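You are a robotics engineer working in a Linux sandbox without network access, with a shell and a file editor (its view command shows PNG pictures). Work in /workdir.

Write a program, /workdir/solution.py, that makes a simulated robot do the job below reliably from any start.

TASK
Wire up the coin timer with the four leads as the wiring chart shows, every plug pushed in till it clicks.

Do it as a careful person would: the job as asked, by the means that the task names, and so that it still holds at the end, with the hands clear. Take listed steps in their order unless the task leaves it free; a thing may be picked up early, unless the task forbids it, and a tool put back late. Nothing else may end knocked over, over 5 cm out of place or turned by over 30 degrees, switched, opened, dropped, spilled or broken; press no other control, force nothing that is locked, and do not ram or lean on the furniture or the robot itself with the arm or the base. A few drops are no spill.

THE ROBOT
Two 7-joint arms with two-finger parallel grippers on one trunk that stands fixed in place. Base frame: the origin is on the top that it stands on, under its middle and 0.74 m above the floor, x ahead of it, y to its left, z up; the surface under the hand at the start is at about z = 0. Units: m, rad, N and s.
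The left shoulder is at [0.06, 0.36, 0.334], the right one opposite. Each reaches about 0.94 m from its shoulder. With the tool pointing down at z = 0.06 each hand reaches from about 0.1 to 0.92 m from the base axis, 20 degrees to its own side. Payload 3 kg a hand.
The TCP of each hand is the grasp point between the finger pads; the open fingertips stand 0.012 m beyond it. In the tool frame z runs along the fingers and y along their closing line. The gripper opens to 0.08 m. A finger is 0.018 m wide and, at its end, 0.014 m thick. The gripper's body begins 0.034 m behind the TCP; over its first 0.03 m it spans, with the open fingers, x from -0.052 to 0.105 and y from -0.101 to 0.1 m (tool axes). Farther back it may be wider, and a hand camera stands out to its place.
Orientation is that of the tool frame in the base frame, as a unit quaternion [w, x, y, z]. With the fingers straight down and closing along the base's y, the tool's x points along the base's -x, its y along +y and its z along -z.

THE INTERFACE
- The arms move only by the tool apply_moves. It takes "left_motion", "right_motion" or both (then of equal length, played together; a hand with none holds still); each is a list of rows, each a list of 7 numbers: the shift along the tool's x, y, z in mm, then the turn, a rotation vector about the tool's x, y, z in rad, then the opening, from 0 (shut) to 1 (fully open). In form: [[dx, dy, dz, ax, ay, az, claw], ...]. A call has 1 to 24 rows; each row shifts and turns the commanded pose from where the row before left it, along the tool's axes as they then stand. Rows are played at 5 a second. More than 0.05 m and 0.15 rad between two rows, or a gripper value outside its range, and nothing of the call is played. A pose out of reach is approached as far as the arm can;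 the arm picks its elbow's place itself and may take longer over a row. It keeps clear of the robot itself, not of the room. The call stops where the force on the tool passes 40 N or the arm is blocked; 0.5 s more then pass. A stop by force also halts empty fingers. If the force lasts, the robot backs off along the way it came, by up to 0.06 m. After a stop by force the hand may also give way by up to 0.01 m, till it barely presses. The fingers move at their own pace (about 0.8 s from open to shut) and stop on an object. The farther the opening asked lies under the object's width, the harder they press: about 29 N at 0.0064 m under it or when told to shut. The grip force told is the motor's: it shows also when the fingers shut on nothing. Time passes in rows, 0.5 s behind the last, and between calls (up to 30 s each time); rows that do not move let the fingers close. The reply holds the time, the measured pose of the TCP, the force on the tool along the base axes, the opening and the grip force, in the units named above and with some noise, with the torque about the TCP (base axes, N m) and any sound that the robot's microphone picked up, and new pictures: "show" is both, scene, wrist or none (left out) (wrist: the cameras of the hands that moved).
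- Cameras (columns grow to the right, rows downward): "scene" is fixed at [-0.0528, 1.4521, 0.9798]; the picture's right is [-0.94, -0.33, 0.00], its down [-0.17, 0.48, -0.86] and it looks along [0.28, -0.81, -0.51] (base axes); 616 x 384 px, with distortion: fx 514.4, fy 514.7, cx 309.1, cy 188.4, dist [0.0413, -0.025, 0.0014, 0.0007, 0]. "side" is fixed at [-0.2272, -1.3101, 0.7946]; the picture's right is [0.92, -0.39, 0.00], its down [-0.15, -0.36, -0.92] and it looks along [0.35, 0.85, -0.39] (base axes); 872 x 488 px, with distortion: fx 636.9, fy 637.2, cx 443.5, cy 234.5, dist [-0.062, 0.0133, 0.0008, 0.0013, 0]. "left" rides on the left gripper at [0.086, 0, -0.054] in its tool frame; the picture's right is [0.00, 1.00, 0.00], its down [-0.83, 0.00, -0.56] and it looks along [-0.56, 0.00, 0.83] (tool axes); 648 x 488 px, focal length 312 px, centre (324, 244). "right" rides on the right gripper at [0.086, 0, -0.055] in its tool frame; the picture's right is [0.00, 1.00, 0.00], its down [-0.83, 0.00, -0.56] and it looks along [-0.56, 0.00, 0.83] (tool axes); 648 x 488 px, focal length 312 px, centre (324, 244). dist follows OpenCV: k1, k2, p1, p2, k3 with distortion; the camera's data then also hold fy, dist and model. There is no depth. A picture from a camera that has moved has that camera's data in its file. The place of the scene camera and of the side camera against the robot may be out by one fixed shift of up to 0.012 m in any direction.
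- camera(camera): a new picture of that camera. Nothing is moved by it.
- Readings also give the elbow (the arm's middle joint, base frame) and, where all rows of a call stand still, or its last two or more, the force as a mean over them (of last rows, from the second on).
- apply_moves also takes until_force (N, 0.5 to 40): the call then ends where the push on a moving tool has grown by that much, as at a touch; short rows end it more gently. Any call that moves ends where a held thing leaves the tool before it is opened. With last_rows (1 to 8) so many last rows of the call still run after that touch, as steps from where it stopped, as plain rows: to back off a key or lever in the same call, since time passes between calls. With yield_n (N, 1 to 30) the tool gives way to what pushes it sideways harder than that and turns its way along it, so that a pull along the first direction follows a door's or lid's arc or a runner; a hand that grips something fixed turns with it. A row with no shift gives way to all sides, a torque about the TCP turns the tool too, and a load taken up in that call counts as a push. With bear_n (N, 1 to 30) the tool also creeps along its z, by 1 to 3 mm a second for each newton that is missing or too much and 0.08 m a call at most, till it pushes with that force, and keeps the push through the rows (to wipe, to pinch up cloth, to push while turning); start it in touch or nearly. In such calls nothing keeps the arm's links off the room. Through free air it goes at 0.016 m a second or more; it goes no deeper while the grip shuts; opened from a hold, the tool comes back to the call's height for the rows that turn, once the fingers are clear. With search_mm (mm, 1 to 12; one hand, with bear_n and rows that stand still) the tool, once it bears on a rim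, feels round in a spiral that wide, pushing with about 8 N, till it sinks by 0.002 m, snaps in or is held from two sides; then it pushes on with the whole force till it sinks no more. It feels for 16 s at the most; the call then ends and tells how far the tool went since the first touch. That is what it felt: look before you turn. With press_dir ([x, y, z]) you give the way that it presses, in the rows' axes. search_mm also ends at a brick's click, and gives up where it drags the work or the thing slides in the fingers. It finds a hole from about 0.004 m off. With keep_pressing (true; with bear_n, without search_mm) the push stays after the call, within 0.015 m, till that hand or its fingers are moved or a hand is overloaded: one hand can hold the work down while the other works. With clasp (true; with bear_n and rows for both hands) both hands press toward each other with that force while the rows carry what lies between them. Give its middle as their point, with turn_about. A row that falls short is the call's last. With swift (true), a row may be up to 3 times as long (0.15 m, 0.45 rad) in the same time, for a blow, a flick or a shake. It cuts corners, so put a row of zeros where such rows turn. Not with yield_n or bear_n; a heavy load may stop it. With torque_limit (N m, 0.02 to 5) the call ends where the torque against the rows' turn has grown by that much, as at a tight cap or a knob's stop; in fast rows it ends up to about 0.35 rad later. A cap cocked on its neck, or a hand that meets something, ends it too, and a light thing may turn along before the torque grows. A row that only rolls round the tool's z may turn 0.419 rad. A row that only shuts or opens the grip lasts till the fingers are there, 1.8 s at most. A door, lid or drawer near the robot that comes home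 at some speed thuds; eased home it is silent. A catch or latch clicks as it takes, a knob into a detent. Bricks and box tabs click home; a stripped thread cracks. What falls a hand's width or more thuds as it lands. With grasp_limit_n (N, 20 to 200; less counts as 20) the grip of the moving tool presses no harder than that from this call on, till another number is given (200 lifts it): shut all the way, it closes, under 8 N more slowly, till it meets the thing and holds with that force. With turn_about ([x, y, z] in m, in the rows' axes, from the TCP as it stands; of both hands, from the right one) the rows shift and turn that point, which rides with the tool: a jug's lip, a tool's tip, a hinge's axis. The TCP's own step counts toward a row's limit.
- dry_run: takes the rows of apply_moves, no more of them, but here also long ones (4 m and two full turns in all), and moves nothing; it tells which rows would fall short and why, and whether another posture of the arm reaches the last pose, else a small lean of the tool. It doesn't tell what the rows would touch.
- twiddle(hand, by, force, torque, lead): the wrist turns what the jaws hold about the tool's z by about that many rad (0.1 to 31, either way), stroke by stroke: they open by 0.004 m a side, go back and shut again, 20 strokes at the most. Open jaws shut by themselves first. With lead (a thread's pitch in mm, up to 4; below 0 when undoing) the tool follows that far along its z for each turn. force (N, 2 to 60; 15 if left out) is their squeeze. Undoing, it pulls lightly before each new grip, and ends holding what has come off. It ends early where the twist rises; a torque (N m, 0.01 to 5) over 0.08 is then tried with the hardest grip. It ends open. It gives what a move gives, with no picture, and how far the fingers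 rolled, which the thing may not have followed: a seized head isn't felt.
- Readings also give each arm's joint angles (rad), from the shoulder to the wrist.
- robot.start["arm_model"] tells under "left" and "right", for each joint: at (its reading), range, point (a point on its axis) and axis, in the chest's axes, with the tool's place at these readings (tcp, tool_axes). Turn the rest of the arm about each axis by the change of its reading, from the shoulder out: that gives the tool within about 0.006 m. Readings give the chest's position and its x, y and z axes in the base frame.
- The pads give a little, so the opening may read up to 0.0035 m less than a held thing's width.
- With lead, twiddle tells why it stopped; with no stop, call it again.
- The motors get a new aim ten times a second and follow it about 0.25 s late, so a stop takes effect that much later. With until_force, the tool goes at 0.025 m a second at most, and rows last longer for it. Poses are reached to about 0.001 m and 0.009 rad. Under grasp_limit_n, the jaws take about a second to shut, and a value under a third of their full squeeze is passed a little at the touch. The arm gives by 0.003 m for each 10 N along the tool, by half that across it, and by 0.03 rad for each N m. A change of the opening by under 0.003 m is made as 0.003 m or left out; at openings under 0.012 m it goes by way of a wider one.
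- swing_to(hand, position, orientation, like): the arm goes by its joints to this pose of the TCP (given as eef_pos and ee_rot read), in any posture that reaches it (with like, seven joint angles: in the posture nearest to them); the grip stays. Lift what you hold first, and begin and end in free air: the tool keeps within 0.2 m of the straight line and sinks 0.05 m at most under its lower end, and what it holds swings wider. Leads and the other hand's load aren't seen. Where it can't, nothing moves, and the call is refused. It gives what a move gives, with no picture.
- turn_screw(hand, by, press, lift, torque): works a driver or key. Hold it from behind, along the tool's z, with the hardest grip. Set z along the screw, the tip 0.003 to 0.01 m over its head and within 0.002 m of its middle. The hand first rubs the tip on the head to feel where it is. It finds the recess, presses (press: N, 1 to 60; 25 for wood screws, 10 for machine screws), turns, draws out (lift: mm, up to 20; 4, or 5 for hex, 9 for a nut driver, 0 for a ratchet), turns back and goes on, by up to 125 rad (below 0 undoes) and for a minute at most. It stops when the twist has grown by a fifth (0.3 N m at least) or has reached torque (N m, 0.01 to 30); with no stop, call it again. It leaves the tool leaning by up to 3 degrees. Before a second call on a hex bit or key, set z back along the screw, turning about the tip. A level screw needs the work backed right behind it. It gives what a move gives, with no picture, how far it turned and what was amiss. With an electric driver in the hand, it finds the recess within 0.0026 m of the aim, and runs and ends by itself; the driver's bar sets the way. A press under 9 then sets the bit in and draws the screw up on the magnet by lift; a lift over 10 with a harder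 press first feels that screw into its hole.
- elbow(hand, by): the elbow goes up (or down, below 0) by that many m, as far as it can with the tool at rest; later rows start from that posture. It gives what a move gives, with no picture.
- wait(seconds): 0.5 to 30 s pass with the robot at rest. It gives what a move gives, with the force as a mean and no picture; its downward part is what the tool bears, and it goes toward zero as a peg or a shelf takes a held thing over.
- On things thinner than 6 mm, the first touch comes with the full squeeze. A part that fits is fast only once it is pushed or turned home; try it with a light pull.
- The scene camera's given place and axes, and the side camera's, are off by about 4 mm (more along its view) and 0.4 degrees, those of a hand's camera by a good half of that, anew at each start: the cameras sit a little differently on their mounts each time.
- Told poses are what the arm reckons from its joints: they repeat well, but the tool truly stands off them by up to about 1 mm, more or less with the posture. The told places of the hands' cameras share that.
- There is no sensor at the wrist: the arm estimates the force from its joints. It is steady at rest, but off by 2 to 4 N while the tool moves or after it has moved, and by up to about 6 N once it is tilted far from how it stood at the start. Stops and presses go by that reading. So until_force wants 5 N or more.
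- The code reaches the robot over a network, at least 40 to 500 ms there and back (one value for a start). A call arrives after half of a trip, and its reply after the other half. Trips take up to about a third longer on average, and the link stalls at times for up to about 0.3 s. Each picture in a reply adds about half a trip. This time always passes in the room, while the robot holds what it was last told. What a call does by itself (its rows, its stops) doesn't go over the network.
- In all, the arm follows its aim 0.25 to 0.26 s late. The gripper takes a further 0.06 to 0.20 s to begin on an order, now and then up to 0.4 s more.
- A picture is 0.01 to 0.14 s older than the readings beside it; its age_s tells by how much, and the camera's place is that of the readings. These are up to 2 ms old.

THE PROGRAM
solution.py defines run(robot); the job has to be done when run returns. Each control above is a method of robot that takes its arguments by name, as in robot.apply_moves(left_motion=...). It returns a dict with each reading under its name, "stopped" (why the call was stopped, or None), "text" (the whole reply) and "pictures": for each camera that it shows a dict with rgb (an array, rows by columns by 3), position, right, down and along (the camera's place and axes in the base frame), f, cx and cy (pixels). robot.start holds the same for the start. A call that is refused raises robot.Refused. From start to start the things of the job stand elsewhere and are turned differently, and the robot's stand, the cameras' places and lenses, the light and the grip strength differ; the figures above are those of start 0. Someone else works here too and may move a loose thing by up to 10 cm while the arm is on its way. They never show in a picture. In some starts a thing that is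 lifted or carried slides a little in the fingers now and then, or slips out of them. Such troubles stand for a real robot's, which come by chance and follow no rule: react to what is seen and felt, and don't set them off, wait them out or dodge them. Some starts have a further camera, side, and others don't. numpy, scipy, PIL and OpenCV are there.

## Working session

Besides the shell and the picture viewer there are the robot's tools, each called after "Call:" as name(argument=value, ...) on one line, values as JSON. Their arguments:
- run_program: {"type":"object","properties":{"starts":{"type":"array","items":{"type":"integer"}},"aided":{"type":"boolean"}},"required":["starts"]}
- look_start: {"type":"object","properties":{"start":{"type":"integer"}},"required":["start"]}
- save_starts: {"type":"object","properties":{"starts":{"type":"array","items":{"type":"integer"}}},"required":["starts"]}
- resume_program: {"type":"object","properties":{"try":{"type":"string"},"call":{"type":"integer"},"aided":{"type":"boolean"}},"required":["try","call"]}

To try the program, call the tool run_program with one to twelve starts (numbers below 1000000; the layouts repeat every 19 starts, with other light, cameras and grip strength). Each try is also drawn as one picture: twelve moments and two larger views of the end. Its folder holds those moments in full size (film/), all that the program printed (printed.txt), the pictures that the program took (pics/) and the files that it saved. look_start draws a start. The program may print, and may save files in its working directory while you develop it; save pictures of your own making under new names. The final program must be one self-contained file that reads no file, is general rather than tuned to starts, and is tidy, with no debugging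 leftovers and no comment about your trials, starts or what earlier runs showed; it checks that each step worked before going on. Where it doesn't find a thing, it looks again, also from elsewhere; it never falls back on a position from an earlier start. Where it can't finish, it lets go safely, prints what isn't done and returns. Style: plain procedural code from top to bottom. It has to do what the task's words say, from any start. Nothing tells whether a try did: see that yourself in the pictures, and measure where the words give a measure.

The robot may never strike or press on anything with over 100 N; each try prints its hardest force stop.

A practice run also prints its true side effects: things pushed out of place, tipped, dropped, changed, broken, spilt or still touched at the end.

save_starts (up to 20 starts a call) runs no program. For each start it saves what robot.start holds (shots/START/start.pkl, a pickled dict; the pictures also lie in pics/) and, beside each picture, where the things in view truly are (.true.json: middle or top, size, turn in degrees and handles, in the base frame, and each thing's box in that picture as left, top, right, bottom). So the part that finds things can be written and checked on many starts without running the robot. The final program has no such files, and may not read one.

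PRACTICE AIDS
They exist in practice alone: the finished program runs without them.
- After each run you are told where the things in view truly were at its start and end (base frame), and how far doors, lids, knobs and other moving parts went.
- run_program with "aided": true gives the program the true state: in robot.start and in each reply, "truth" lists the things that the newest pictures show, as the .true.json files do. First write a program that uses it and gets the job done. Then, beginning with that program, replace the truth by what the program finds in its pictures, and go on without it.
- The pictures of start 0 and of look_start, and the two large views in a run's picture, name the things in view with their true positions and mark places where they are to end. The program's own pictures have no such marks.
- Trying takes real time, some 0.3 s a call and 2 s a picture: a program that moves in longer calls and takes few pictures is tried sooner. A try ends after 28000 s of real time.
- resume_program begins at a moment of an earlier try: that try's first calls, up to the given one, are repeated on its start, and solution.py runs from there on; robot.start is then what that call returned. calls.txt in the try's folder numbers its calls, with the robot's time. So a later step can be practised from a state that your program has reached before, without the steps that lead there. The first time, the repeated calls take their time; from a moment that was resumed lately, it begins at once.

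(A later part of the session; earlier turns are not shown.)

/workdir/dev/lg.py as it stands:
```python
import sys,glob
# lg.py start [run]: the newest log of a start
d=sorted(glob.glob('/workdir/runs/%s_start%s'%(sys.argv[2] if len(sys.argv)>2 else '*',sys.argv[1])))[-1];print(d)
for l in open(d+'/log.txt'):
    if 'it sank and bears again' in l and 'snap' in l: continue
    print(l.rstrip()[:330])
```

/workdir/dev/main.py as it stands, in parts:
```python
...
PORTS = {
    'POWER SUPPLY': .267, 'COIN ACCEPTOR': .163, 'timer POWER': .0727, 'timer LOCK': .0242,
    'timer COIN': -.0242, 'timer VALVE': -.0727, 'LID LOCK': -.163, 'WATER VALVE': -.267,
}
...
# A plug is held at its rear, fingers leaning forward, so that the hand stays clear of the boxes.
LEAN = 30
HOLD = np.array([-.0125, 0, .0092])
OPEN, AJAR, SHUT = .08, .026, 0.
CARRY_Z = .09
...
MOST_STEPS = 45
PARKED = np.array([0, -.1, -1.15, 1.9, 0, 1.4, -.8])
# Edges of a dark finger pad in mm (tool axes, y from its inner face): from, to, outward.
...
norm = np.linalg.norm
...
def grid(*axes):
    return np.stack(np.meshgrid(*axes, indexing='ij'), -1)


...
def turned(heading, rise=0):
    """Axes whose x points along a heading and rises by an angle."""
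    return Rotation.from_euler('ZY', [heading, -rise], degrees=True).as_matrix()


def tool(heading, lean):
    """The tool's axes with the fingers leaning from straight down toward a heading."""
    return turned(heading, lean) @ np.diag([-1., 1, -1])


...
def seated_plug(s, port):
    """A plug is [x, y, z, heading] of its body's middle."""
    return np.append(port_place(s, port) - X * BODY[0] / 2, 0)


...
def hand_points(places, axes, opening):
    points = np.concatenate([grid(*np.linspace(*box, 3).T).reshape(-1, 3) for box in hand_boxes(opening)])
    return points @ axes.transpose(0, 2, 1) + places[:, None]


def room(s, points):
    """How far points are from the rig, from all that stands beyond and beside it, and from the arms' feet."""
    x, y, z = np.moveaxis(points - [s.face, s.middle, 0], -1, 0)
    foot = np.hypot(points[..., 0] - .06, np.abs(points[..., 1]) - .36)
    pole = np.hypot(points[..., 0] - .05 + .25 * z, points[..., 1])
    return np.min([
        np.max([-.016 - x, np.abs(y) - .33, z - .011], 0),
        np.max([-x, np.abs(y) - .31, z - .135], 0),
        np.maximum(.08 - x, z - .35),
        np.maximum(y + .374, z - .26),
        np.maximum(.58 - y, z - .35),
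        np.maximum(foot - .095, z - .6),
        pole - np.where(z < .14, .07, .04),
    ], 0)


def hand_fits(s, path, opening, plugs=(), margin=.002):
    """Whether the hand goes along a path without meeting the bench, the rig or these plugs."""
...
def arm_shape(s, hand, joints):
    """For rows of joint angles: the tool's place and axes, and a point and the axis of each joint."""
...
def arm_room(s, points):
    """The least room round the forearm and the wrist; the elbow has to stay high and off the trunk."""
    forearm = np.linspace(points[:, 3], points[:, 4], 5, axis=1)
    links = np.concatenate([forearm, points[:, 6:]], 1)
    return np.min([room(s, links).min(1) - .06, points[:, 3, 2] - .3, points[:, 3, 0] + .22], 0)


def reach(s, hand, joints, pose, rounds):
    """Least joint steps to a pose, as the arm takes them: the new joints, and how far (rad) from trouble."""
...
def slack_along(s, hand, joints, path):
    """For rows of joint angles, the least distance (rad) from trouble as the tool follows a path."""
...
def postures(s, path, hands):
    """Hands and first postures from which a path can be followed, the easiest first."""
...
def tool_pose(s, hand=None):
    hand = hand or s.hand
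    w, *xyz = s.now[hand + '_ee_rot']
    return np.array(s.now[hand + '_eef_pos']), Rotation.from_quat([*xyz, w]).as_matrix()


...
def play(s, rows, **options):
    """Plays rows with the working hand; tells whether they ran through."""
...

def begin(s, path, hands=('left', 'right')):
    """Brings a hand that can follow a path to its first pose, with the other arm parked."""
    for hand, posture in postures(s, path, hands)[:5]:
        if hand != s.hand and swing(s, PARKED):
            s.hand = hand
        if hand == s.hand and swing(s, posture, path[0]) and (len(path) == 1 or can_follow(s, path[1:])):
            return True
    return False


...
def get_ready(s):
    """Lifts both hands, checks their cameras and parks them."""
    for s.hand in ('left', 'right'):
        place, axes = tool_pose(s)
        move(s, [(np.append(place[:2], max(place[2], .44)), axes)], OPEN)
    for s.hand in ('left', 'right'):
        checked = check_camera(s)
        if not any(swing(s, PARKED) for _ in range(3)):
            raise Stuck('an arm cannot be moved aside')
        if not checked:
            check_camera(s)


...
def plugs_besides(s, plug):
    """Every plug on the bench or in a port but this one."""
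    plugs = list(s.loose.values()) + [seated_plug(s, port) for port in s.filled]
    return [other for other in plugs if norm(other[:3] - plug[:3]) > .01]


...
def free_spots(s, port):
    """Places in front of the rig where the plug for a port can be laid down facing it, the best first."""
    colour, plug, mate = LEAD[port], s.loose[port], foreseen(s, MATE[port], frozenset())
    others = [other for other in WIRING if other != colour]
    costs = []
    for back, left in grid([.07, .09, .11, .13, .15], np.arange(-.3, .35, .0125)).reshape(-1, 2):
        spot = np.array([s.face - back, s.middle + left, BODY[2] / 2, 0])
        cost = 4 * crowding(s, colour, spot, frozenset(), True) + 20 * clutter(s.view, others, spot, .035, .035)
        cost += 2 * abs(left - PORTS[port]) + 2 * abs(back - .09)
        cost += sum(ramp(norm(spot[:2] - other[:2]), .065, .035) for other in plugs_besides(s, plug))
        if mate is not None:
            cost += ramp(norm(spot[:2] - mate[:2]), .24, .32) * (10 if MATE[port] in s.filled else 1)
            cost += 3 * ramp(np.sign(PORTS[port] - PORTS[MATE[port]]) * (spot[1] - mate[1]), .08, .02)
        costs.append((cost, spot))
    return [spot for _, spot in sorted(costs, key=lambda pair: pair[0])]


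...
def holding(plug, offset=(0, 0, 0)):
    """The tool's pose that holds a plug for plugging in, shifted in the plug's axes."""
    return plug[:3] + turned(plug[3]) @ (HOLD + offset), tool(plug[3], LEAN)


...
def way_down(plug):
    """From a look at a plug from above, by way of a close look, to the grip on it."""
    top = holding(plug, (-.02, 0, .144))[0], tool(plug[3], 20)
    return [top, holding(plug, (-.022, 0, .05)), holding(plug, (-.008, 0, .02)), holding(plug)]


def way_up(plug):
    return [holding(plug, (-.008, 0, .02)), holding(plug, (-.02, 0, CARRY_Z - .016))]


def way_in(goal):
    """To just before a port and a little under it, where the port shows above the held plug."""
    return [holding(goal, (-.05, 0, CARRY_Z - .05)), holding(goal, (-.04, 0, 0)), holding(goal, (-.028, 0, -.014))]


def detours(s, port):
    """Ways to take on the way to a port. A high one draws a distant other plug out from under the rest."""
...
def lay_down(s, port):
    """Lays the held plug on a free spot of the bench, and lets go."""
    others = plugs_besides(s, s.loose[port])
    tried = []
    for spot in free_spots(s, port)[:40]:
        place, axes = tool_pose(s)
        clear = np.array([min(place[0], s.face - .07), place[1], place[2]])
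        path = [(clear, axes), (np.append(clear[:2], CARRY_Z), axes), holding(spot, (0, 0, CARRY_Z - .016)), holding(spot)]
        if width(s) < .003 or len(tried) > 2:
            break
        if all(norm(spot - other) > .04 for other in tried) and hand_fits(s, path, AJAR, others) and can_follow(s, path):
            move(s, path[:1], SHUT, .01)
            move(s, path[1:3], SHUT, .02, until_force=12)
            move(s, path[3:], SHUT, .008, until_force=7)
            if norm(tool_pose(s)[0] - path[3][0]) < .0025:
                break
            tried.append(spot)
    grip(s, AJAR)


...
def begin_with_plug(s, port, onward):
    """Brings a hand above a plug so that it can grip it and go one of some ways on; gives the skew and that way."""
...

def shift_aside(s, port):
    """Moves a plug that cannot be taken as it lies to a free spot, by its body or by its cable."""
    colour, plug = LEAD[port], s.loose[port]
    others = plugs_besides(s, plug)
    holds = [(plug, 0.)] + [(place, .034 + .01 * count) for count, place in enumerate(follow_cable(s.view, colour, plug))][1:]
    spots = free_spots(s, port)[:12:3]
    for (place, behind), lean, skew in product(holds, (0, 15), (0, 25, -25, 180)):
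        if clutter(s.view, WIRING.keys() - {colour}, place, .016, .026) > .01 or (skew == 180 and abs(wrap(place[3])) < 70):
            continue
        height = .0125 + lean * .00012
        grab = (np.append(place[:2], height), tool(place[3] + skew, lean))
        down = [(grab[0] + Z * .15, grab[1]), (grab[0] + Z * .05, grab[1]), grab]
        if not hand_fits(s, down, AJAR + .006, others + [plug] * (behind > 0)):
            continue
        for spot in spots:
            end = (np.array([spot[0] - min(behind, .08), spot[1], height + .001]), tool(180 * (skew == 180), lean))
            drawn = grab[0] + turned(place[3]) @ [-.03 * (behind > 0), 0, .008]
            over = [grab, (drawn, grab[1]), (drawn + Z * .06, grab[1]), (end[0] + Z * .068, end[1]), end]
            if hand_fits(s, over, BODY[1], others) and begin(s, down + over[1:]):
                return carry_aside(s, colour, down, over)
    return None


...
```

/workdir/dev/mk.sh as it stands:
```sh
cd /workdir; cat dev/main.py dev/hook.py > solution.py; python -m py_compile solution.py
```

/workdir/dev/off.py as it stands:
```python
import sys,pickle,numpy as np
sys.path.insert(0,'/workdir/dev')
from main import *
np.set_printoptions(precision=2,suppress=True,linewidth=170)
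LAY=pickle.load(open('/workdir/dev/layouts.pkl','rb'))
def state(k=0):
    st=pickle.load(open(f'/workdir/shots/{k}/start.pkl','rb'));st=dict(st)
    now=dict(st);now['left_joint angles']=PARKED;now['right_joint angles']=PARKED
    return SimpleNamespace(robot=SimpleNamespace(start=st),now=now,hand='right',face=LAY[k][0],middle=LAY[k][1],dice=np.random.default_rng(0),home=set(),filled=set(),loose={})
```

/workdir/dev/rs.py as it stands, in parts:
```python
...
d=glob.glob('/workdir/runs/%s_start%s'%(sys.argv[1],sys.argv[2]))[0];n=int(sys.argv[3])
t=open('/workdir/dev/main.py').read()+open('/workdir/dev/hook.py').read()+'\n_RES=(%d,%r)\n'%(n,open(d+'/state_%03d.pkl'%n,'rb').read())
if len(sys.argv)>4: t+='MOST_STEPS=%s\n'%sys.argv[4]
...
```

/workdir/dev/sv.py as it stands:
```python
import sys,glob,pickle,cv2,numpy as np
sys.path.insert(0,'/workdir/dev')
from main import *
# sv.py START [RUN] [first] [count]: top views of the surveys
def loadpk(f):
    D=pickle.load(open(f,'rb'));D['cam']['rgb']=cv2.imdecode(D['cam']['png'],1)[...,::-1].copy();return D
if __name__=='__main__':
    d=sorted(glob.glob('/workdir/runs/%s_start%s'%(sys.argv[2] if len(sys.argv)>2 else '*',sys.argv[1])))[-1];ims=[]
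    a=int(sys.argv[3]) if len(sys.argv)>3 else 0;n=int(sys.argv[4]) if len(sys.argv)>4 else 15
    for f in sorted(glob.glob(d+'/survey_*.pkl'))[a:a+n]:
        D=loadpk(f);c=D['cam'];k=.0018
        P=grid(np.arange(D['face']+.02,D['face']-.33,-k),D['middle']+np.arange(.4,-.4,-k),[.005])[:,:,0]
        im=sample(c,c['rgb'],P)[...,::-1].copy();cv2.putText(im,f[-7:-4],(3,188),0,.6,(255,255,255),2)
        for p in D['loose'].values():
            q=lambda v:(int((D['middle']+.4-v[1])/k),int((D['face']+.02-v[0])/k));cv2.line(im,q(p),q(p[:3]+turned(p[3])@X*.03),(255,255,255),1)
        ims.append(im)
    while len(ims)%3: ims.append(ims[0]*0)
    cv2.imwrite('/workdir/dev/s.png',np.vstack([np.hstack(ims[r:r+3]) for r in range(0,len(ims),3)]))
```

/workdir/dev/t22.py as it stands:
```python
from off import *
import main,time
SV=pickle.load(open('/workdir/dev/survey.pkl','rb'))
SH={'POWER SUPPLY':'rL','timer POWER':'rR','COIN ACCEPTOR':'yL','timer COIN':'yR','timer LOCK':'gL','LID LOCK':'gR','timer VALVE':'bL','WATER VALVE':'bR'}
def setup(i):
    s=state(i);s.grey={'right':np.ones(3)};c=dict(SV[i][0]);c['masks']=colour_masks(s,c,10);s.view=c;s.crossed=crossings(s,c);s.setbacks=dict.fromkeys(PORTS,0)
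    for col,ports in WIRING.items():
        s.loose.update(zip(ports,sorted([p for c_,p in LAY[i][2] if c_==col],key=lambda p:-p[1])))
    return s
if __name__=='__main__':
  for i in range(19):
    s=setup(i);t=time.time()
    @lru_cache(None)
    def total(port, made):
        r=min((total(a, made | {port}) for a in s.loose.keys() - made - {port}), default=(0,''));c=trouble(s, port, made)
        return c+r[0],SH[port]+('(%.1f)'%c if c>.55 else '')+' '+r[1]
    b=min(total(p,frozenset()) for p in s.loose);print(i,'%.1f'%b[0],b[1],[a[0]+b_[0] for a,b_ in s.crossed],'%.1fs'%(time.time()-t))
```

Call:
run_program(starts=[0,1,2,6], aided=true)

```text
start 0: the program ran to its end; ended at 8 s after 7 calls; force stops 0; side effects: none; picture: runs/014_start0/film.png
truly, at the start (base frame, m): green lead middle [0.263, 0.317, 0.003]; green plug middle [0.362, 0.394, 0.007], turned -81.0 degrees; green plug middle [0.382, 0.275, 0.007], turned -81.0 degrees; red lead middle [0.283, 0.088, 0.003]; red plug middle [0.398, 0.135, 0.007], turned -97.0 degrees; red plug middle [0.384, 0.016, 0.007], turned -97.0 degrees; blue lead middle [0.28, -0.008, 0.004]; blue plug middle [0.375, 0.071, 0.007], turned -79.0 degrees; blue plug middle [0.398, -0.047, 0.007], turned -79.0 degrees; yellow lead middle [0.26, -0.194, 0.003]; yellow plug middle [0.361, -0.12, 0.007], turned -83.0 degrees; yellow plug middle [0.377, -0.239, 0.007], turned -83.0 degrees; wiring chart middle [0.641, 0.073, 0.163], turned -87.0 degrees
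truly, at the end (base frame, m): green lead middle [0.263, 0.317, 0.003]; green plug middle [0.362, 0.394, 0.007], turned -81.0 degrees; green plug middle [0.382, 0.275, 0.007], turned -81.0 degrees; red lead middle [0.283, 0.088, 0.003]; red plug middle [0.398, 0.135, 0.007], turned -97.0 degrees; red plug middle [0.384, 0.016, 0.007], turned -97.0 degrees; blue lead middle [0.28, -0.008, 0.004]; blue plug middle [0.375, 0.071, 0.007], turned -79.0 degrees; blue plug middle [0.398, -0.047, 0.007], turned -79.0 degrees; yellow lead middle [0.26, -0.194, 0.003]; yellow plug middle [0.361, -0.12, 0.007], turned -83.0 degrees; yellow plug middle [0.377, -0.239, 0.007], turned -83.0 degrees; wiring chart middle [0.641, 0.073, 0.163], turned -87.0 degrees; chestnut jelly bar middle [0.29, 0.74, 0.012], turned -95.0 degrees
Stopped: an arm cannot be moved aside. Not plugged in: COIN ACCEPTOR, LID LOCK, POWER SUPPLY, WATER VALVE, timer COIN, timer LOCK, timer POWER, timer VALVE.

start 1: the program ran to its end; ended at 33 s after 19 calls; force stops 0; side effects: none; picture: runs/014_start1/film.png
truly, at the start (base frame, m): green lead middle [0.281, 0.301, 0.004]; green plug middle [0.407, 0.3, 0.007], turned -119.0 degrees; green plug middle [0.349, 0.195, 0.007], turned -119.0 degrees; red lead middle [0.27, 0.242, 0.003]; red plug middle [0.394, 0.248, 0.007], turned -116.0 degrees; red plug middle [0.341, 0.14, 0.007], turned -116.0 degrees; blue lead middle [0.26, 0.023, 0.003]; blue plug middle [0.368, 0.085, 0.007], turned -89.0 degrees; blue plug middle [0.37, -0.035, 0.007], turned -89.0 degrees; yellow lead middle [0.21, -0.127, 0.003]; yellow plug middle [0.336, -0.13, 0.007], turned -120.0 degrees; yellow plug middle [0.276, -0.234, 0.007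], turned -120.0 degrees; wiring chart middle [0.627, 0.124, 0.163], turned -92.0 degrees
truly, at the end (base frame, m): green lead middle [0.281, 0.301, 0.004]; green plug middle [0.407, 0.3, 0.007], turned -119.0 degrees; green plug middle [0.349, 0.195, 0.007], turned -119.0 degrees; red lead middle [0.27, 0.242, 0.003]; red plug middle [0.394, 0.248, 0.007], turned -116.0 degrees; red plug middle [0.341, 0.14, 0.007], turned -116.0 degrees; blue lead middle [0.26, 0.023, 0.003]; blue plug middle [0.368, 0.085, 0.007], turned -89.0 degrees; blue plug middle [0.37, -0.035, 0.007], turned -89.0 degrees; yellow lead middle [0.21, -0.127, 0.003]; yellow plug middle [0.336, -0.13, 0.007], turned -120.0 degrees; yellow plug middle [0.276, -0.234, 0.007], turned -120.0 degrees; pine sprig middle [0.368, -0.764, 0.07], turned -90.0 degrees; sprig stand middle [0.33, -0.8, 0.014], turned -90.0 degrees; chestnut jelly bar middle [0.29, 0.74, 0.012], turned -95.0 degrees
Stopped: the timer was not found. Not plugged in: COIN ACCEPTOR, LID LOCK, POWER SUPPLY, WATER VALVE, timer COIN, timer LOCK, timer POWER, timer VALVE.

start 2: the program ran to its end; ended at 35 s after 19 calls; force stops 0; side effects: none; picture: runs/014_start2/film.png
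truly, at the start (base frame, m): green lead middle [0.28, 0.363, 0.003]; green plug middle [0.377, 0.444, 0.007], turned -79.0 degrees; green plug middle [0.401, 0.326, 0.007], turned -79.0 degrees; red lead middle [0.218, 0.161, 0.004]; red plug middle [0.327, 0.208, 0.007], turned -98.0 degrees; red plug middle [0.326, 0.086, 0.007], turned -101.0 degrees; blue lead middle [0.26, 0.06, 0.003]; blue plug middle [0.345, 0.154, 0.007], turned -72.0 degrees; blue plug middle [0.38, 0.039, 0.007], turned -72.0 degrees; yellow lead middle [0.287, -0.085, 0.003]; yellow plug middle [0.404, -0.038, 0.007], turned -97.0 degrees; yellow plug middle [0.39, -0.157, 0.007], turned -97.0 degrees; wiring chart middle [0.615, 0.005, 0.163], turned -90.0 degrees; tall bamboo middle [0.365, -0.33, 0.099], turned -55.0 degrees
truly, at the end (base frame, m): green lead middle [0.28, 0.363, 0.003]; green plug middle [0.377, 0.444, 0.007], turned -79.0 degrees; green plug middle [0.401, 0.326, 0.007], turned -79.0 degrees; red lead middle [0.218, 0.161, 0.004]; red plug middle [0.327, 0.208, 0.007], turned -98.0 degrees; red plug middle [0.326, 0.086, 0.007], turned -101.0 degrees; blue lead middle [0.26, 0.06, 0.003]; blue plug middle [0.345, 0.154, 0.007], turned -72.0 degrees; blue plug middle [0.38, 0.039, 0.007], turned -72.0 degrees; yellow lead middle [0.287, -0.085, 0.003]; yellow plug middle [0.404, -0.038, 0.007], turned -97.0 degrees; yellow plug middle [0.39, -0.157, 0.007], turned -97.0 degrees; pine sprig middle [0.368, -0.764, 0.07], turned -90.0 degrees; sprig stand middle [0.33, -0.8, 0.014], turned -90.0 degrees; chestnut jelly bar middle [0.29, 0.74, 0.012], turned -95.0 degrees
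Stopped: the timer was not found. Not plugged in: COIN ACCEPTOR, LID LOCK, POWER SUPPLY, WATER VALVE, timer COIN, timer LOCK, timer POWER, timer VALVE.

start 6: the program ran to its end; ended at 33 s after 19 calls; force stops 0; side effects: none; picture: runs/014_start6/film.png
truly, at the start (base frame, m): green lead middle [0.305, 0.389, 0.003]; green plug middle [0.422, 0.435, 0.007], turned -97.0 degrees; green plug middle [0.407, 0.316, 0.007], turned -97.0 degrees; red lead middle [0.294, 0.191, 0.003]; red plug middle [0.387, 0.274, 0.007], turned -77.0 degrees; red plug middle [0.413, 0.157, 0.007], turned -77.0 degrees; blue lead middle [0.237, 0.071, 0.003]; blue plug middle [0.36, 0.089, 0.007], turned -111.0 degrees; blue plug middle [0.318, -0.023, 0.007], turned -111.0 degrees; yellow lead middle [0.146, -0.181, 0.003]; yellow plug middle [0.233, -0.09, 0.007], turned -72.0 degrees; yellow plug middle [0.27, -0.204, 0.007], turned -72.0 degrees; wiring chart middle [0.632, 0.175, 0.163], turned -94.0 degrees; tall bamboo middle [0.365, -0.33, 0.099], turned -55.0 degrees; desk bell middle [0.89, -0.06, 0.031], turned -90.0 degrees; short bamboo middle [0.365, -0.385, 0.069], turned -140.0 degrees
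truly, at the end (base frame, m): green lead middle [0.305, 0.389, 0.003]; green plug middle [0.422, 0.435, 0.007], turned -97.0 degrees; green plug middle [0.407, 0.316, 0.007], turned -97.0 degrees; red lead middle [0.294, 0.191, 0.003]; red plug middle [0.387, 0.274, 0.007], turned -77.0 degrees; red plug middle [0.413, 0.157, 0.007], turned -77.0 degrees; blue lead middle [0.237, 0.071, 0.003]; blue plug middle [0.36, 0.089, 0.007], turned -111.0 degrees; blue plug middle [0.318, -0.023, 0.007], turned -111.0 degrees; yellow lead middle [0.146, -0.181, 0.003]; pine sprig middle [0.368, -0.764, 0.07], turned -90.0 degrees; sprig stand middle [0.33, -0.8, 0.014], turned -90.0 degrees; chestnut jelly bar middle [0.29, 0.74, 0.012], turned -95.0 degrees
Stopped: the timer was not found. Not plugged in: COIN ACCEPTOR, LID LOCK, POWER SUPPLY, WATER VALVE, timer COIN, timer LOCK, timer POWER, timer VALVE.
```

```bash
cd /workdir; python dev/lg.py 0 | cut -c1-200; python dev/sv.py 0
```

```text
/workdir/runs/014_start0
   6 #6   swing failed right [0.3,0.2,0.1,1.5,-0.0,1.4,0.4] [0.0,-0.1,-1.2,1.9,0.0,1.4,-0.8]
   6 #6   swing failed right [0.3,0.2,0.1,1.5,-0.0,1.4,0.4] [0.0,-0.1,-1.2,1.9,0.0,1.4,-0.8]
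   6 #6   swing failed right [0.3,0.2,0.1,1.5,-0.0,1.4,0.4] [0.0,-0.1,-1.2,1.9,0.0,1.4,-0.8]
   8 #7 END real 13.9 cpu 0.962Traceback (most recent call last):
  File "/workdir/dev/sv.py", line 18, in <module>
    cv2.imwrite('/workdir/dev/s.png',np.vstack([np.hstack(ims[r:r+3]) for r in range(0,len(ims),3)]))
                                     ~~~~~~~~~^^^^^^^^^^^^^^^^^^^^^^^^^^^^^^^^^^^^^^^^^^^^^^^^^^^^^^
    return _nx.concatenate(arrs, 0, dtype=dtype, casting=casting)
           ~~~~~~~~~~~~~~~^^^^^^^^^^^^^^^^^^^^^^^^^^^^^^^^^^^^^^^
ValueError: need at least one array to concatenate
```

```bash
cd /workdir; python dev/lg.py 1 | cut -c1-160 | head -8; cat > dev/t23.py <<'E'
from off import *
s=state();s.face=.3;s.middle=.1
for hand,now in (('right',[0.3,0.2,0.1,1.5,0,1.4,0.4]),):
    P,R,pts,_=arm_shape(s,hand,np.linspace(now,PARKED,9))
    print(arm_room(s,pts),room(s,hand_points(P,R,OPEN)).min(1));print(pts[:,3])
s.now['right_joint angles']=PARKED
for f in (.3,.44):
    s.face=f
    print(f,[len(postures(s,[(np.array(p),tool(0,l))],['right'])) for p,l in (((.28,.1,.38),0),((.33,.09,.21),12),((.35,.12,.36),-34))])
E
cd dev; python t23.py; grep -n "arm_room" main.py
```

```text
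/workdir/runs/014_start1
  14 #8   swing failed right [-0.0,-0.1,-1.1,1.9,0.0,1.4,-0.8] [-0.4,-0.8,1.2,2.1,0.8,1.5,0.6]
  14 #8   swing failed right [-0.0,-0.1,-1.1,1.9,0.0,1.4,-0.8] [-0.5,0.7,1.9,2.1,-0.7,1.4,1.6]
  14 #8   swing failed right [-0.0,-0.1,-1.1,1.9,0.0,1.4,-0.8] [2.6,-0.6,-1.2,2.1,-0.6,1.3,1.6]
  14 #8   swing failed right [-0.0,-0.1,-1.1,1.9,0.0,1.4,-0.8] [2.7,0.9,-1.9,2.0,0.8,1.5,0.5]
  14 #8   swing failed right [-0.0,-0.1,-1.1,1.9,0.0,1.4,-0.8] [-0.2,1.4,2.0,2.0,-1.2,1.9,1.9]
  14 #8   swing failed right [-0.0,-0.1,-1.1,1.9,0.0,1.4,-0.8] [-0.4,-0.7,1.2,2.1,0.7,1.4,0.6]
  17 #9   swing failed left [-0.0,-0.1,-1.1,1.9,0.0,1.4,-0.8] [-0.4,-1.3,0.9,2.5,0.8,1.7,0.1]
[-0.01 -0.02 -0.02 -0.02 -0.01 -0.01 -0.01 -0.01 -0.01] [0.09 0.09 0.09 0.09 0.09 0.09 0.08 0.06 0.08]
[[ 0.19 -0.31  0.63]
 [ 0.19 -0.33  0.63]
 [ 0.18 -0.35  0.64]
 [ 0.17 -0.37  0.64]
 [ 0.15 -0.39  0.65]
 [ 0.13 -0.4   0.65]
 [ 0.11 -0.42  0.65]
 [ 0.09 -0.43  0.65]
 [ 0.06 -0.44  0.65]]
0.3 [5, 3, 7]
0.44 [4, 3, 5]
172:def arm_room(s, points):
189:    slack = np.minimum(np.minimum(joints - low, high - joints).min(1), 10 * arm_room(s, points))
277:        clear = np.min([room(s, outline).min(1), outline[..., 2].min(1) - .1, arm_room(s, points) + .03], 0)
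```

```bash
cd /workdir; python - <<'E'
p='dev/main.py';t=open(p).read()
t=t.replace("np.maximum(foot - .095, z - .6)","np.maximum(foot - .085, z - .3)")
t=t.replace('''    """The least room round the forearm and the wrist; the elbow has to stay high and off the trunk."""
    forearm = np.linspace(points[:, 3], points[:, 4], 5, axis=1)
    links = np.concatenate([forearm, points[:, 6:]], 1)
    return np.min([room(s, links).min(1) - .06, points[:, 3, 2] - .3, points[:, 3, 0] + .22], 0)
''','''    """The least room round the forearm and the wrist, also from the other arm; the elbow has to stay high."""
    links = np.concatenate([np.linspace(points[:, 3], points[:, 4], 5, axis=1), points[:, 6:]], 1)
    other_arm = norm(links[..., :2] - points[:, :1, :2] * [1, -1], axis=2) - .095
    return np.min([np.minimum(room(s, links), other_arm).min(1) - .06, points[:, 3, 2] - .3, points[:, 3, 0] + .22], 0)
''')
open(p,'w').write(t)
E
cat > dev/sim.py <<'E'
# a stand-in robot that only moves, for checking the arm planning
from off import *
from t22 import setup,SH
import main,time
class Fake:
    class Refused(Exception): pass
    def __init__(o,s): o.s=s;o.start=s.robot.start
    def put(o,hand,j):
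        n=dict(o.s.now);P,R,_,_=arm_shape(o.s,hand,np.array([j]));n[hand+'_joint angles']=list(j);n[hand+'_eef_pos']=P[0];n[hand+'_ee_rot']=np.roll(Rotation.from_matrix(R[0]).as_quat(),1);n['stopped']=None;return n
    def swing_to(o,hand,position,orientation,like): o.hops+=1;return o.put(hand,like)
    def dry_run(o,**k): return {'text':''}
    hops=0
sw=main.swing;FAIL=[0]
def swing(s,g,p=None):
    r=sw(s,g,p);FAIL[0]+=not r;return r
main.swing=swing
if __name__=='__main__':
  for i in map(int,sys.argv[1:]):
    s=setup(i);s.robot=Fake(s);o=[];t=time.time();FAIL[0]=0
    for h in('left','right'): s.now=s.robot.put(h,PARKED)
    for port in PORTS:
        ok=begin(s,[(np.array([s.face-.09,s.middle+.03,.36]),tool(0,-34))],[s.hand])
        g=seated_plug(s,port);ds=detours(s,port)
        lead=SH[port] in('rL','yL','gR','bR')
        skew,way=begin_with_plug(s,port,[d+way_in(g)+[holding(g)] for d in (ds if lead else [[]])])
        o.append(SH[port]+':'+('--' if way is None else s.hand[0]+('%+d'%skew if skew else '')+('^%d'%(way[0][0][2]*100) if len(ds)>1 and lead else ''))+'!'*(not ok))
    print(i,*o,'fail',FAIL[0],'hops',s.robot.hops,'%.0fs'%(time.time()-t),flush=True)
E
cd dev; (python sim.py 0 1 2 3 4 5 6 7 8 9 > /tmp/a.txt 2>&1 & python sim.py 10 11 12 13 14 15 16 17 18 > /tmp/b.txt 2>&1; wait); cat /tmp/a.txt /tmp/b.txt
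```

```text
0 rL:r^25 yL:r-24^25 rR:r gL:r yR:-- bL:r gR:r^25 bR:l fail 0 hops 36 4s
1 rL:r yL:r^25 rR:r gL:r+12 yR:-- bL:r gR:r^17 bR:l fail 0 hops 33 2s
2 rL:r yL:r^25 rR:r gL:-- yR:l bL:r gR:r^25 bR:l^25 fail 0 hops 47 3s
3 rL:r yL:r^25 rR:r gL:r yR:r bL:r gR:r^25 bR:l fail 0 hops 39 2s
4 rL:r yL:r+12^25 rR:r gL:r yR:l-12 bL:l gR:r^17 bR:l fail 0 hops 51 3s
5 rL:-- yL:r-12^25 rR:r gL:-- yR:l-12 bL:r+24 gR:r^17 bR:-- fail 1 hops 39 7s
6 rL:r yL:-- rR:r gL:-- yR:-- bL:r gR:r^25 bR:l fail 0 hops 29 4s
7 rL:r yL:r^25 rR:r gL:r+24 yR:l bL:r gR:r^17 bR:l^25 fail 0 hops 44 3s
8 rL:-- yL:r^25 rR:r gL:-- yR:r bL:r gR:r^25 bR:l-12 fail 0 hops 31 5s
9 rL:r yL:r-24^25 rR:r gL:r yR:-- bL:r gR:r^25 bR:l fail 0 hops 35 4s
10 rL:r yL:r-24^25 rR:r gL:r+24 yR:-- bL:l gR:-- bR:l-12 fail 0 hops 34 6s
11 rL:r yL:r-24^25 rR:r gL:r yR:-- bL:r gR:r^25 bR:l fail 0 hops 36 5s
12 rL:-- yL:r-24^25 rR:r gL:r+24 yR:-- bL:r gR:r-12^25 bR:l fail 0 hops 31 7s
13 rL:-- yL:r^25 rR:r gL:-- yR:-- bL:r gR:r^25 bR:l^25 fail 0 hops 29 3s
14 rL:r yL:r-12^25 rR:r gL:r yR:-- bL:r gR:r^25 bR:r fail 0 hops 30 3s
15 rL:-- yL:r-24^25 rR:r gL:r+12 yR:-- bL:r gR:-- bR:l fail 2 hops 28 4s
16 rL:r yL:r-12^25 rR:r gL:r+24 yR:-- bL:r gR:r^25 bR:l-12^25 fail 2 hops 36 4s
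17 rL:r yL:-- rR:r gL:r+24 yR:-- bL:r gR:-- bR:l fail 0 hops 30 5s
18 rL:-- yL:r^25 rR:r-12 gL:-- yR:-- bL:r gR:r^25 bR:l fail 0 hops 30 5s
```

```bash
cd /workdir/dev; cat > t24.py <<'E'
from off import *
import main
s=state(5)
rng=np.random.default_rng(0)
seeds=rng.uniform([-2.8, -1.7, -2.8, 1, -2.8, -.5, -3.6], [2.8, 1.7, 2.8, 3, 2.8, 2, 2], (500, 7))
ys=np.arange(.5,-.01,-.05)
def row(x,z,l,h,hand):
    o=''
    for y in ys:
        j,q=reach(s,hand,seeds,(np.array([x,y,z]),tool(h,l)),25)
        n=q[np.abs(j[:,4])<1.4];f=q[np.abs(j[:,4])>=1.4]
        c=lambda a:'.' if not len(a) or a.max()<.02 else str(int(min(9,a.max()*10)))
        o+=c(n)+c(f)+' '
    return o
print(' '*20,' '.join('%2d'%abs(round(y*100)) for y in ys))
for hand in('left','right'):
  for x,z,l,h in ((.413,.051,30,0),(.385,.037,30,0),(.36,.09,30,0),(.36,.016,30,0),(.32,.016,30,0),(.32,.16,20,0),(.36,.16,20,0)):
    print(hand[0],'%.2f %2d %3d x=%.2f'%(z,l,h,x),row(x,z,l,h,hand))
for k in (5,8):
    s=state(k);g=seated_plug(s,'POWER SUPPLY')
    for hand in('left','right'):
        for path in ([holding(g)],way_in(g)+[holding(g)]):
            print(k,hand,len(path),[(j.round(1).tolist(),slack_along(s,h,j[None],path)[0].round(2)) for h,j in postures(s,path,[hand])[:2]])
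E
python t24.py
```

```text
                     50 45 40 35 30 25 20 15 10  5  0
l 0.05 30   0 x=0.41 .1 .1 .1 .1 .1 .1 .1 01 11 11 11 
l 0.04 30   0 x=0.39 .3 .2 .2 .2 .2 .2 .3 04 14 34 43 
l 0.09 30   0 x=0.36 .2 .2 .1 .1 .1 .2 .3 14 24 44 42 
l 0.02 30   0 x=0.36 .3 .2 .1 .1 .1 .2 .3 .4 14 24 43 
l 0.02 30   0 x=0.32 .2 .1 .0 .0 .0 .1 .2 .3 14 25 32 
l 0.16 20   0 x=0.32 .2 .2 .1 .1 .1 .2 .2 01 12 32 41 
l 0.16 20   0 x=0.36 02 .2 .2 .2 .2 .2 02 11 22 32 41 
r 0.05 30   0 x=0.41 .. .. .. 11 11 11 10 10 10 11 11 
r 0.04 30   0 x=0.39 .. .. 1. 42 41 40 40 40 40 41 43 
r 0.09 30   0 x=0.36 .. .. 43 52 51 50 60 60 6. 51 42 
r 0.02 30   0 x=0.36 .. .. 1. 51 51 50 5. 5. 50 52 43 
r 0.02 30   0 x=0.32 .. .. 21 31 40 3. 3. 3. 30 32 32 
r 0.16 20   0 x=0.32 .. .. 43 52 71 81 80 70 60 50 41 
r 0.16 20   0 x=0.36 .. .. 53 53 52 52 51 51 51 51 41 
5 left 1 [([1.6, 1.0, -1.2, 2.8, 2.4, 0.8, -1.7], np.float64(0.17)), ([-2.0, 1.2, 1.1, 2.8, -2.4, 0.7, 1.2], np.float64(0.17))]
5 left 4 [([1.1, -0.6, -1.8, 2.9, -2.5, 0.3, 1.7], np.float64(0.13)), ([1.7, 0.3, -1.6, 2.9, 2.5, 0.3, -2.3], np.float64(0.13))]
5 right 1 []
5 right 4 []
8 left 1 [([1.3, 0.8, -1.2, 2.8, 2.4, 0.8, -1.9], np.float64(0.17)), ([-2.2, 1.4, 1.1, 2.8, -2.4, 0.8, 0.8], np.float64(0.17))]
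8 left 4 [([-0.1, -0.0, -0.2, 2.8, 2.6, 0.2, -2.8], np.float64(0.17)), ([1.0, -0.6, -1.9, 2.8, -2.6, 0.2, 1.6], np.float64(0.17))]
8 right 1 []
8 right 4 []
```

```bash
cd /workdir; python - <<'E'
p='dev/main.py';t=open(p).read()
def sub(a,b,new):
    global t
    i=t.index(a);j=t.index(b,i) if b else len(t);t=t[:i]+new+t[j:]
def rep(a,b):
    global t
    assert a in t,a
    t=t.replace(a,b)
rep("slack = np.minimum(np.minimum(joints - low, high - joints).min(1), 10 * arm_room(s, points))",
    "# The elbow's bend follows from the reach alone, so it may come closer to its stop.\n    play = np.minimum(joints - low, high - joints) * [1, 1, 1, 1.5, 1, 1, 1]\n    slack = np.minimum(play.min(1), 10 * arm_room(s, points))")
rep("    play = np.minimum(joints - low","    spare = np.minimum(joints - low");rep("np.minimum(play.min(1)","np.minimum(spare.min(1)")
rep("return [holding(plug, (-.008, 0, .02)), holding(plug, (-.02, 0, CARRY_Z - .016))]","return [holding(plug, (-.006, 0, .02)), holding(plug, (-.008, 0, CARRY_Z - .016))]")
rep("holding(goal, (-.05, 0, CARRY_Z - .05)), holding(goal, (-.04, 0, 0))","holding(goal, (-.04, 0, CARRY_Z - .05)), holding(goal, (-.035, 0, 0))")
rep("grid([.07, .09, .11, .13, .15], np","grid([.05, .07, .09, .11, .13, .15], np")
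rep('''    return [spot for _, spot in sorted(costs, key=lambda pair: pair[0])]
''','''    spots = []
    for _, spot in sorted(costs, key=lambda pair: pair[0]):
        if all(norm(spot - other) > .028 for other in spots):
            spots.append(spot)
    return spots[:16]
''')
rep('''    tried = []
    for spot in free_spots(s, port)[:40]:''','''    tries = 0
    for spot in free_spots(s, port):''')
rep("len(tried) > 2:","tries > 2:")
rep("if all(norm(spot - other) > .04 for other in tried) and hand_fits(s, path, AJAR, others)","if hand_fits(s, path, AJAR, others)")
rep("            tried.append(spot)\n","            tries += 1\n")
rep("    spots = free_spots(s, port)[:12:3]\n","    spots = handy_spots(s, port)\n")
rep('''def shift_aside(s, port):''','''def handy_spots(s, port):
    """Free spots, each with a heading, from where an arm can take a plug on to its port."""
    goal, spots = seated_plug(s, port), []
    for spot in free_spots(s, port):
        for plug in spot + np.outer([0, 25, -25], [0, 0, 0, 1]):
            path = way_down(plug) + way_up(plug) + way_in(goal) + [holding(goal)]
            if hand_fits(s, path[:-2], AJAR, plugs_besides(s, s.loose[port])) and postures(s, path, HANDS):
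                spots.append(plug)
                break
    return spots


def shift_aside(s, port):''')
rep('''        if not hand_fits(s, down, AJAR + .006, others + [plug] * (behind > 0)):
            continue''','''        if not (hand_fits(s, down, AJAR + .006, others + [plug] * (behind > 0)) and postures(s, down, HANDS)):
            continue''')
rep('''end = (np.array([spot[0] - min(behind, .08), spot[1], height + .001]), tool(180 * (skew == 180), lean))''',
    '''end = (spot[:3] + turned(spot[3]) @ [-min(behind, .08), 0, height - .006], tool(spot[3] + 180 * (skew == 180), lean))''')
rep("def begin(s, path, hands=('left', 'right')):","def begin(s, path, hands=HANDS):")
t=t.replace("for s.hand in ('left', 'right'):","for s.hand in HANDS:")
rep("LEAN = 30\n","LEAN = 30\n")
rep("PARKED = np","HANDS = ('left', 'right')\nPARKED = np")
open(p,'w').write(t)
E
cd dev; (python sim.py 5 8 12 > /tmp/a.txt 2>&1 & python sim.py 13 15 18 > /tmp/b.txt 2>&1; wait); cat /tmp/a.txt /tmp/b.txt; cd ..; sh dev/mk.sh
```

```text
5 rL:-- yL:r-12^25 rR:r gL:-- yR:l-12 bL:r+24 gR:r^17 bR:-- fail 1 hops 38 6s
8 rL:-- yL:r^25 rR:r gL:-- yR:r bL:r gR:r^25 bR:l-12 fail 2 hops 38 5s
12 rL:-- yL:r-12^25 rR:r gL:r+24 yR:-- bL:r gR:r-12^25 bR:l fail 1 hops 38 5s
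13 rL:-- yL:r^25 rR:r gL:-- yR:-- bL:r gR:r^25 bR:l^25 fail 0 hops 29 3s
15 rL:-- yL:r-12^25 rR:r gL:r+12 yR:-- bL:r gR:-- bR:l fail 0 hops 29 3s
18 rL:-- yL:r^25 rR:r-12 gL:l-12 yR:-- bL:l gR:r^25 bR:l fail 1 hops 40 5s
```

Call:
run_program(starts=[0,1,5,8], aided=true)

```text
start 0: the program ran to its end; ended at 667 s after 309 calls; force stops 1, the hardest at 40 N; side effects: none; picture: runs/015_start0/film.png
truly, at the start (base frame, m): green lead middle [0.263, 0.317, 0.003]; green plug middle [0.362, 0.394, 0.007], turned -81.0 degrees; green plug middle [0.382, 0.275, 0.007], turned -81.0 degrees; red lead middle [0.283, 0.088, 0.003]; red plug middle [0.398, 0.135, 0.007], turned -97.0 degrees; red plug middle [0.384, 0.016, 0.007], turned -97.0 degrees; blue lead middle [0.28, -0.008, 0.004]; blue plug middle [0.375, 0.071, 0.007], turned -79.0 degrees; blue plug middle [0.398, -0.047, 0.007], turned -79.0 degrees; yellow lead middle [0.26, -0.194, 0.003]; yellow plug middle [0.361, -0.12, 0.007], turned -83.0 degrees; yellow plug middle [0.377, -0.239, 0.007], turned -83.0 degrees; wiring chart middle [0.641, 0.073, 0.163], turned -87.0 degrees
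truly, at the end (base frame, m): green lead middle [0.326, 0.027, 0.02]; green plug middle [0.428, 0.114, 0.042], turned -90.0 degrees; green plug middle [0.428, -0.072, 0.042], turned -90.0 degrees; red lead middle [0.318, 0.249, 0.011]; red plug middle [0.426, 0.355, 0.042], turned -90.0 degrees; red plug middle [0.365, 0.076, 0.007], turned -155.0 degrees; blue lead middle [0.32, -0.056, 0.012]; blue plug middle [0.368, 0.119, 0.009], turned -33.0 degrees; blue plug middle [0.426, -0.174, 0.041], turned -92.0 degrees; yellow lead middle [0.309, 0.118, 0.017]; yellow plug middle [0.427, 0.25, 0.042], turned -85.0 degrees; yellow plug middle [0.3, -0.059, 0.009], turned 176.0 degrees; tall bamboo middle [0.365, -0.33, 0.099], turned -55.0 degrees; purple kale rosette middle [0.29, -0.345, 0.044], turned -90.0 degrees; short bamboo middle [0.365, -0.385, 0.069], turned -140.0 degrees; bamboo stand middle [0.33, -0.385, 0.014], turned -90.0 degrees
Stopped: too many setbacks. Not plugged in: timer COIN, timer POWER, timer VALVE.

start 1: the program ran to its end; ended at 787 s after 304 calls; force stops 2, the hardest at 40 N; side effects: none; picture: runs/015_start1/film.png
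truly, at the start (base frame, m): green lead middle [0.281, 0.301, 0.004]; green plug middle [0.407, 0.3, 0.007], turned -119.0 degrees; green plug middle [0.349, 0.195, 0.007], turned -119.0 degrees; red lead middle [0.27, 0.242, 0.003]; red plug middle [0.394, 0.248, 0.007], turned -116.0 degrees; red plug middle [0.341, 0.14, 0.007], turned -116.0 degrees; blue lead middle [0.26, 0.023, 0.003]; blue plug middle [0.368, 0.085, 0.007], turned -89.0 degrees; blue plug middle [0.37, -0.035, 0.007], turned -89.0 degrees; yellow lead middle [0.21, -0.127, 0.003]; yellow plug middle [0.336, -0.13, 0.007], turned -120.0 degrees; yellow plug middle [0.276, -0.234, 0.007], turned -120.0 degrees; wiring chart middle [0.627, 0.124, 0.163], turned -92.0 degrees
truly, at the end (base frame, m): green lead middle [0.29, -0.002, 0.012]; green plug middle [0.345, 0.132, 0.007], turned -56.0 degrees; green plug middle [0.428, -0.072, 0.042], turned -90.0 degrees; red lead middle [0.326, 0.257, 0.019]; red plug middle [0.426, 0.355, 0.042], turned -90.0 degrees; red plug middle [0.426, 0.162, 0.041], turned -90.0 degrees; blue lead middle [0.275, -0.097, 0.014]; blue plug middle [0.306, -0.001, 0.01], turned -107.0 degrees; blue plug middle [0.426, -0.175, 0.042], turned -91.0 degrees; yellow lead middle [0.239, 0.082, 0.007]; yellow plug middle [0.359, 0.016, 0.007], turned 88.0 degrees; yellow plug middle [0.31, 0.222, 0.007], turned 128.0 degrees; wiring chart middle [0.627, 0.124, 0.163], turned -92.0 degrees; pine sprig middle [0.368, -0.764, 0.07], turned -90.0 degrees; sprig stand middle [0.33, -0.8, 0.014], turned -90.0 degrees
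Stopped: too many setbacks. Not plugged in: COIN ACCEPTOR, timer COIN, timer LOCK, timer VALVE.

start 5: the program ran to its end; ended at 935 s after 424 calls; force stops 2, the hardest at 40 N; side effects: none; picture: runs/015_start5/film.png
truly, at the start (base frame, m): green lead middle [0.236, 0.408, 0.004]; green plug middle [0.339, 0.48, 0.007], turned -84.0 degrees; green plug middle [0.352, 0.361, 0.007], turned -82.0 degrees; red lead middle [0.27, 0.309, 0.004]; red plug middle [0.393, 0.317, 0.007], turned -116.0 degrees; red plug middle [0.343, 0.207, 0.007], turned -116.0 degrees; blue lead middle [0.288, 0.232, 0.003]; blue plug middle [0.412, 0.224, 0.007], turned -123.0 degrees; blue plug middle [0.347, 0.123, 0.007], turned -123.0 degrees; yellow lead middle [0.265, -0.077, 0.003]; yellow plug middle [0.311, 0.04, 0.007], turned -50.0 degrees; yellow plug middle [0.388, -0.052, 0.007], turned -50.0 degrees; wiring chart middle [0.629, 0.153, 0.163], turned -89.0 degrees; tall bamboo middle [0.365, -0.28, 0.099], turned -55.0 degrees
truly, at the end (base frame, m): green lead middle [0.285, 0.072, 0.016]; green plug middle [0.285, 0.251, 0.007], turned -20.0 degrees; green plug middle [0.428, -0.022, 0.043], turned -90.0 degrees; red lead middle [0.234, 0.053, 0.003]; red plug middle [0.327, -0.026, 0.009], turned 70.0 degrees; red plug middle [0.272, 0.002, 0.011], turned -16.0 degrees; blue lead middle [0.326, -0.032, 0.021]; blue plug middle [0.426, 0.068, 0.042], turned -90.0 degrees; blue plug middle [0.426, -0.125, 0.042], turned -90.0 degrees; yellow lead middle [0.29, 0.217, 0.017]; yellow plug middle [0.428, 0.302, 0.042], turned -89.0 degrees; yellow plug middle [0.341, 0.095, 0.007], turned -136.0 degrees; wiring chart middle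 [0.629, 0.153, 0.163], turned -89.0 degrees; tall bamboo middle [0.365, -0.28, 0.099], turned -55.0 degrees; purple kale rosette middle [0.29, -0.295, 0.044], turned -90.0 degrees
Stopped: too many setbacks. Not plugged in: POWER SUPPLY, timer COIN, timer LOCK, timer POWER.

start 8: the program ran to its end; ended at 795 s after 365 calls; force stops 1, the hardest at 40 N; side effects: none; picture: runs/015_start8/film.png
truly, at the start (base frame, m): green lead middle [0.279, 0.432, 0.003]; green plug middle [0.385, 0.5, 0.007], turned -86.0 degrees; green plug middle [0.394, 0.38, 0.007], turned -86.0 degrees; red lead middle [0.283, 0.183, 0.004]; red plug middle [0.392, 0.223, 0.007], turned -93.0 degrees; red plug middle [0.387, 0.103, 0.007], turned -93.0 degrees; blue lead middle [0.281, 0.07, 0.003]; blue plug middle [0.385, 0.139, 0.007], turned -85.0 degrees; blue plug middle [0.394, 0.019, 0.007], turned -85.0 degrees; yellow lead middle [0.187, 0.046, 0.003]; yellow plug middle [0.294, 0.112, 0.007], turned -88.0 degrees; yellow plug middle [0.301, -0.008, 0.007], turned -87.0 degrees; wiring chart middle [0.637, 0.134, 0.163], turned -92.0 degrees
truly, at the end (base frame, m): green lead middle [0.308, 0.132, 0.012]; green plug middle [0.338, 0.312, 0.007], turned -25.0 degrees; green plug middle [0.428, 0.028, 0.042], turned -91.0 degrees; red lead middle [0.323, 0.338, 0.012]; red plug middle [0.426, 0.455, 0.042], turned -90.0 degrees; red plug middle [0.372, 0.162, 0.008], turned -138.0 degrees; blue lead middle [0.317, 0.031, 0.012]; blue plug middle [0.369, 0.202, 0.007], turned -32.0 degrees; blue plug middle [0.426, -0.075, 0.042], turned -90.0 degrees; yellow lead middle [0.271, 0.168, 0.006]; yellow plug middle [0.376, 0.267,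 0.007], turned -60.0 degrees; yellow plug middle [0.351, 0.174, 0.019], turned -41.0 degrees; tall bamboo middle [0.365, -0.23, 0.099], turned -55.0 degrees; purple kale rosette middle [0.29, -0.245, 0.044], turned -90.0 degrees; short bamboo middle [0.365, -0.285, 0.069], turned -140.0 degrees; bamboo stand middle [0.33, -0.285, 0.014], turned -90.0 degrees
Stopped: too many setbacks. Not plugged in: COIN ACCEPTOR, timer COIN, timer LOCK, timer POWER, timer VALVE.
```

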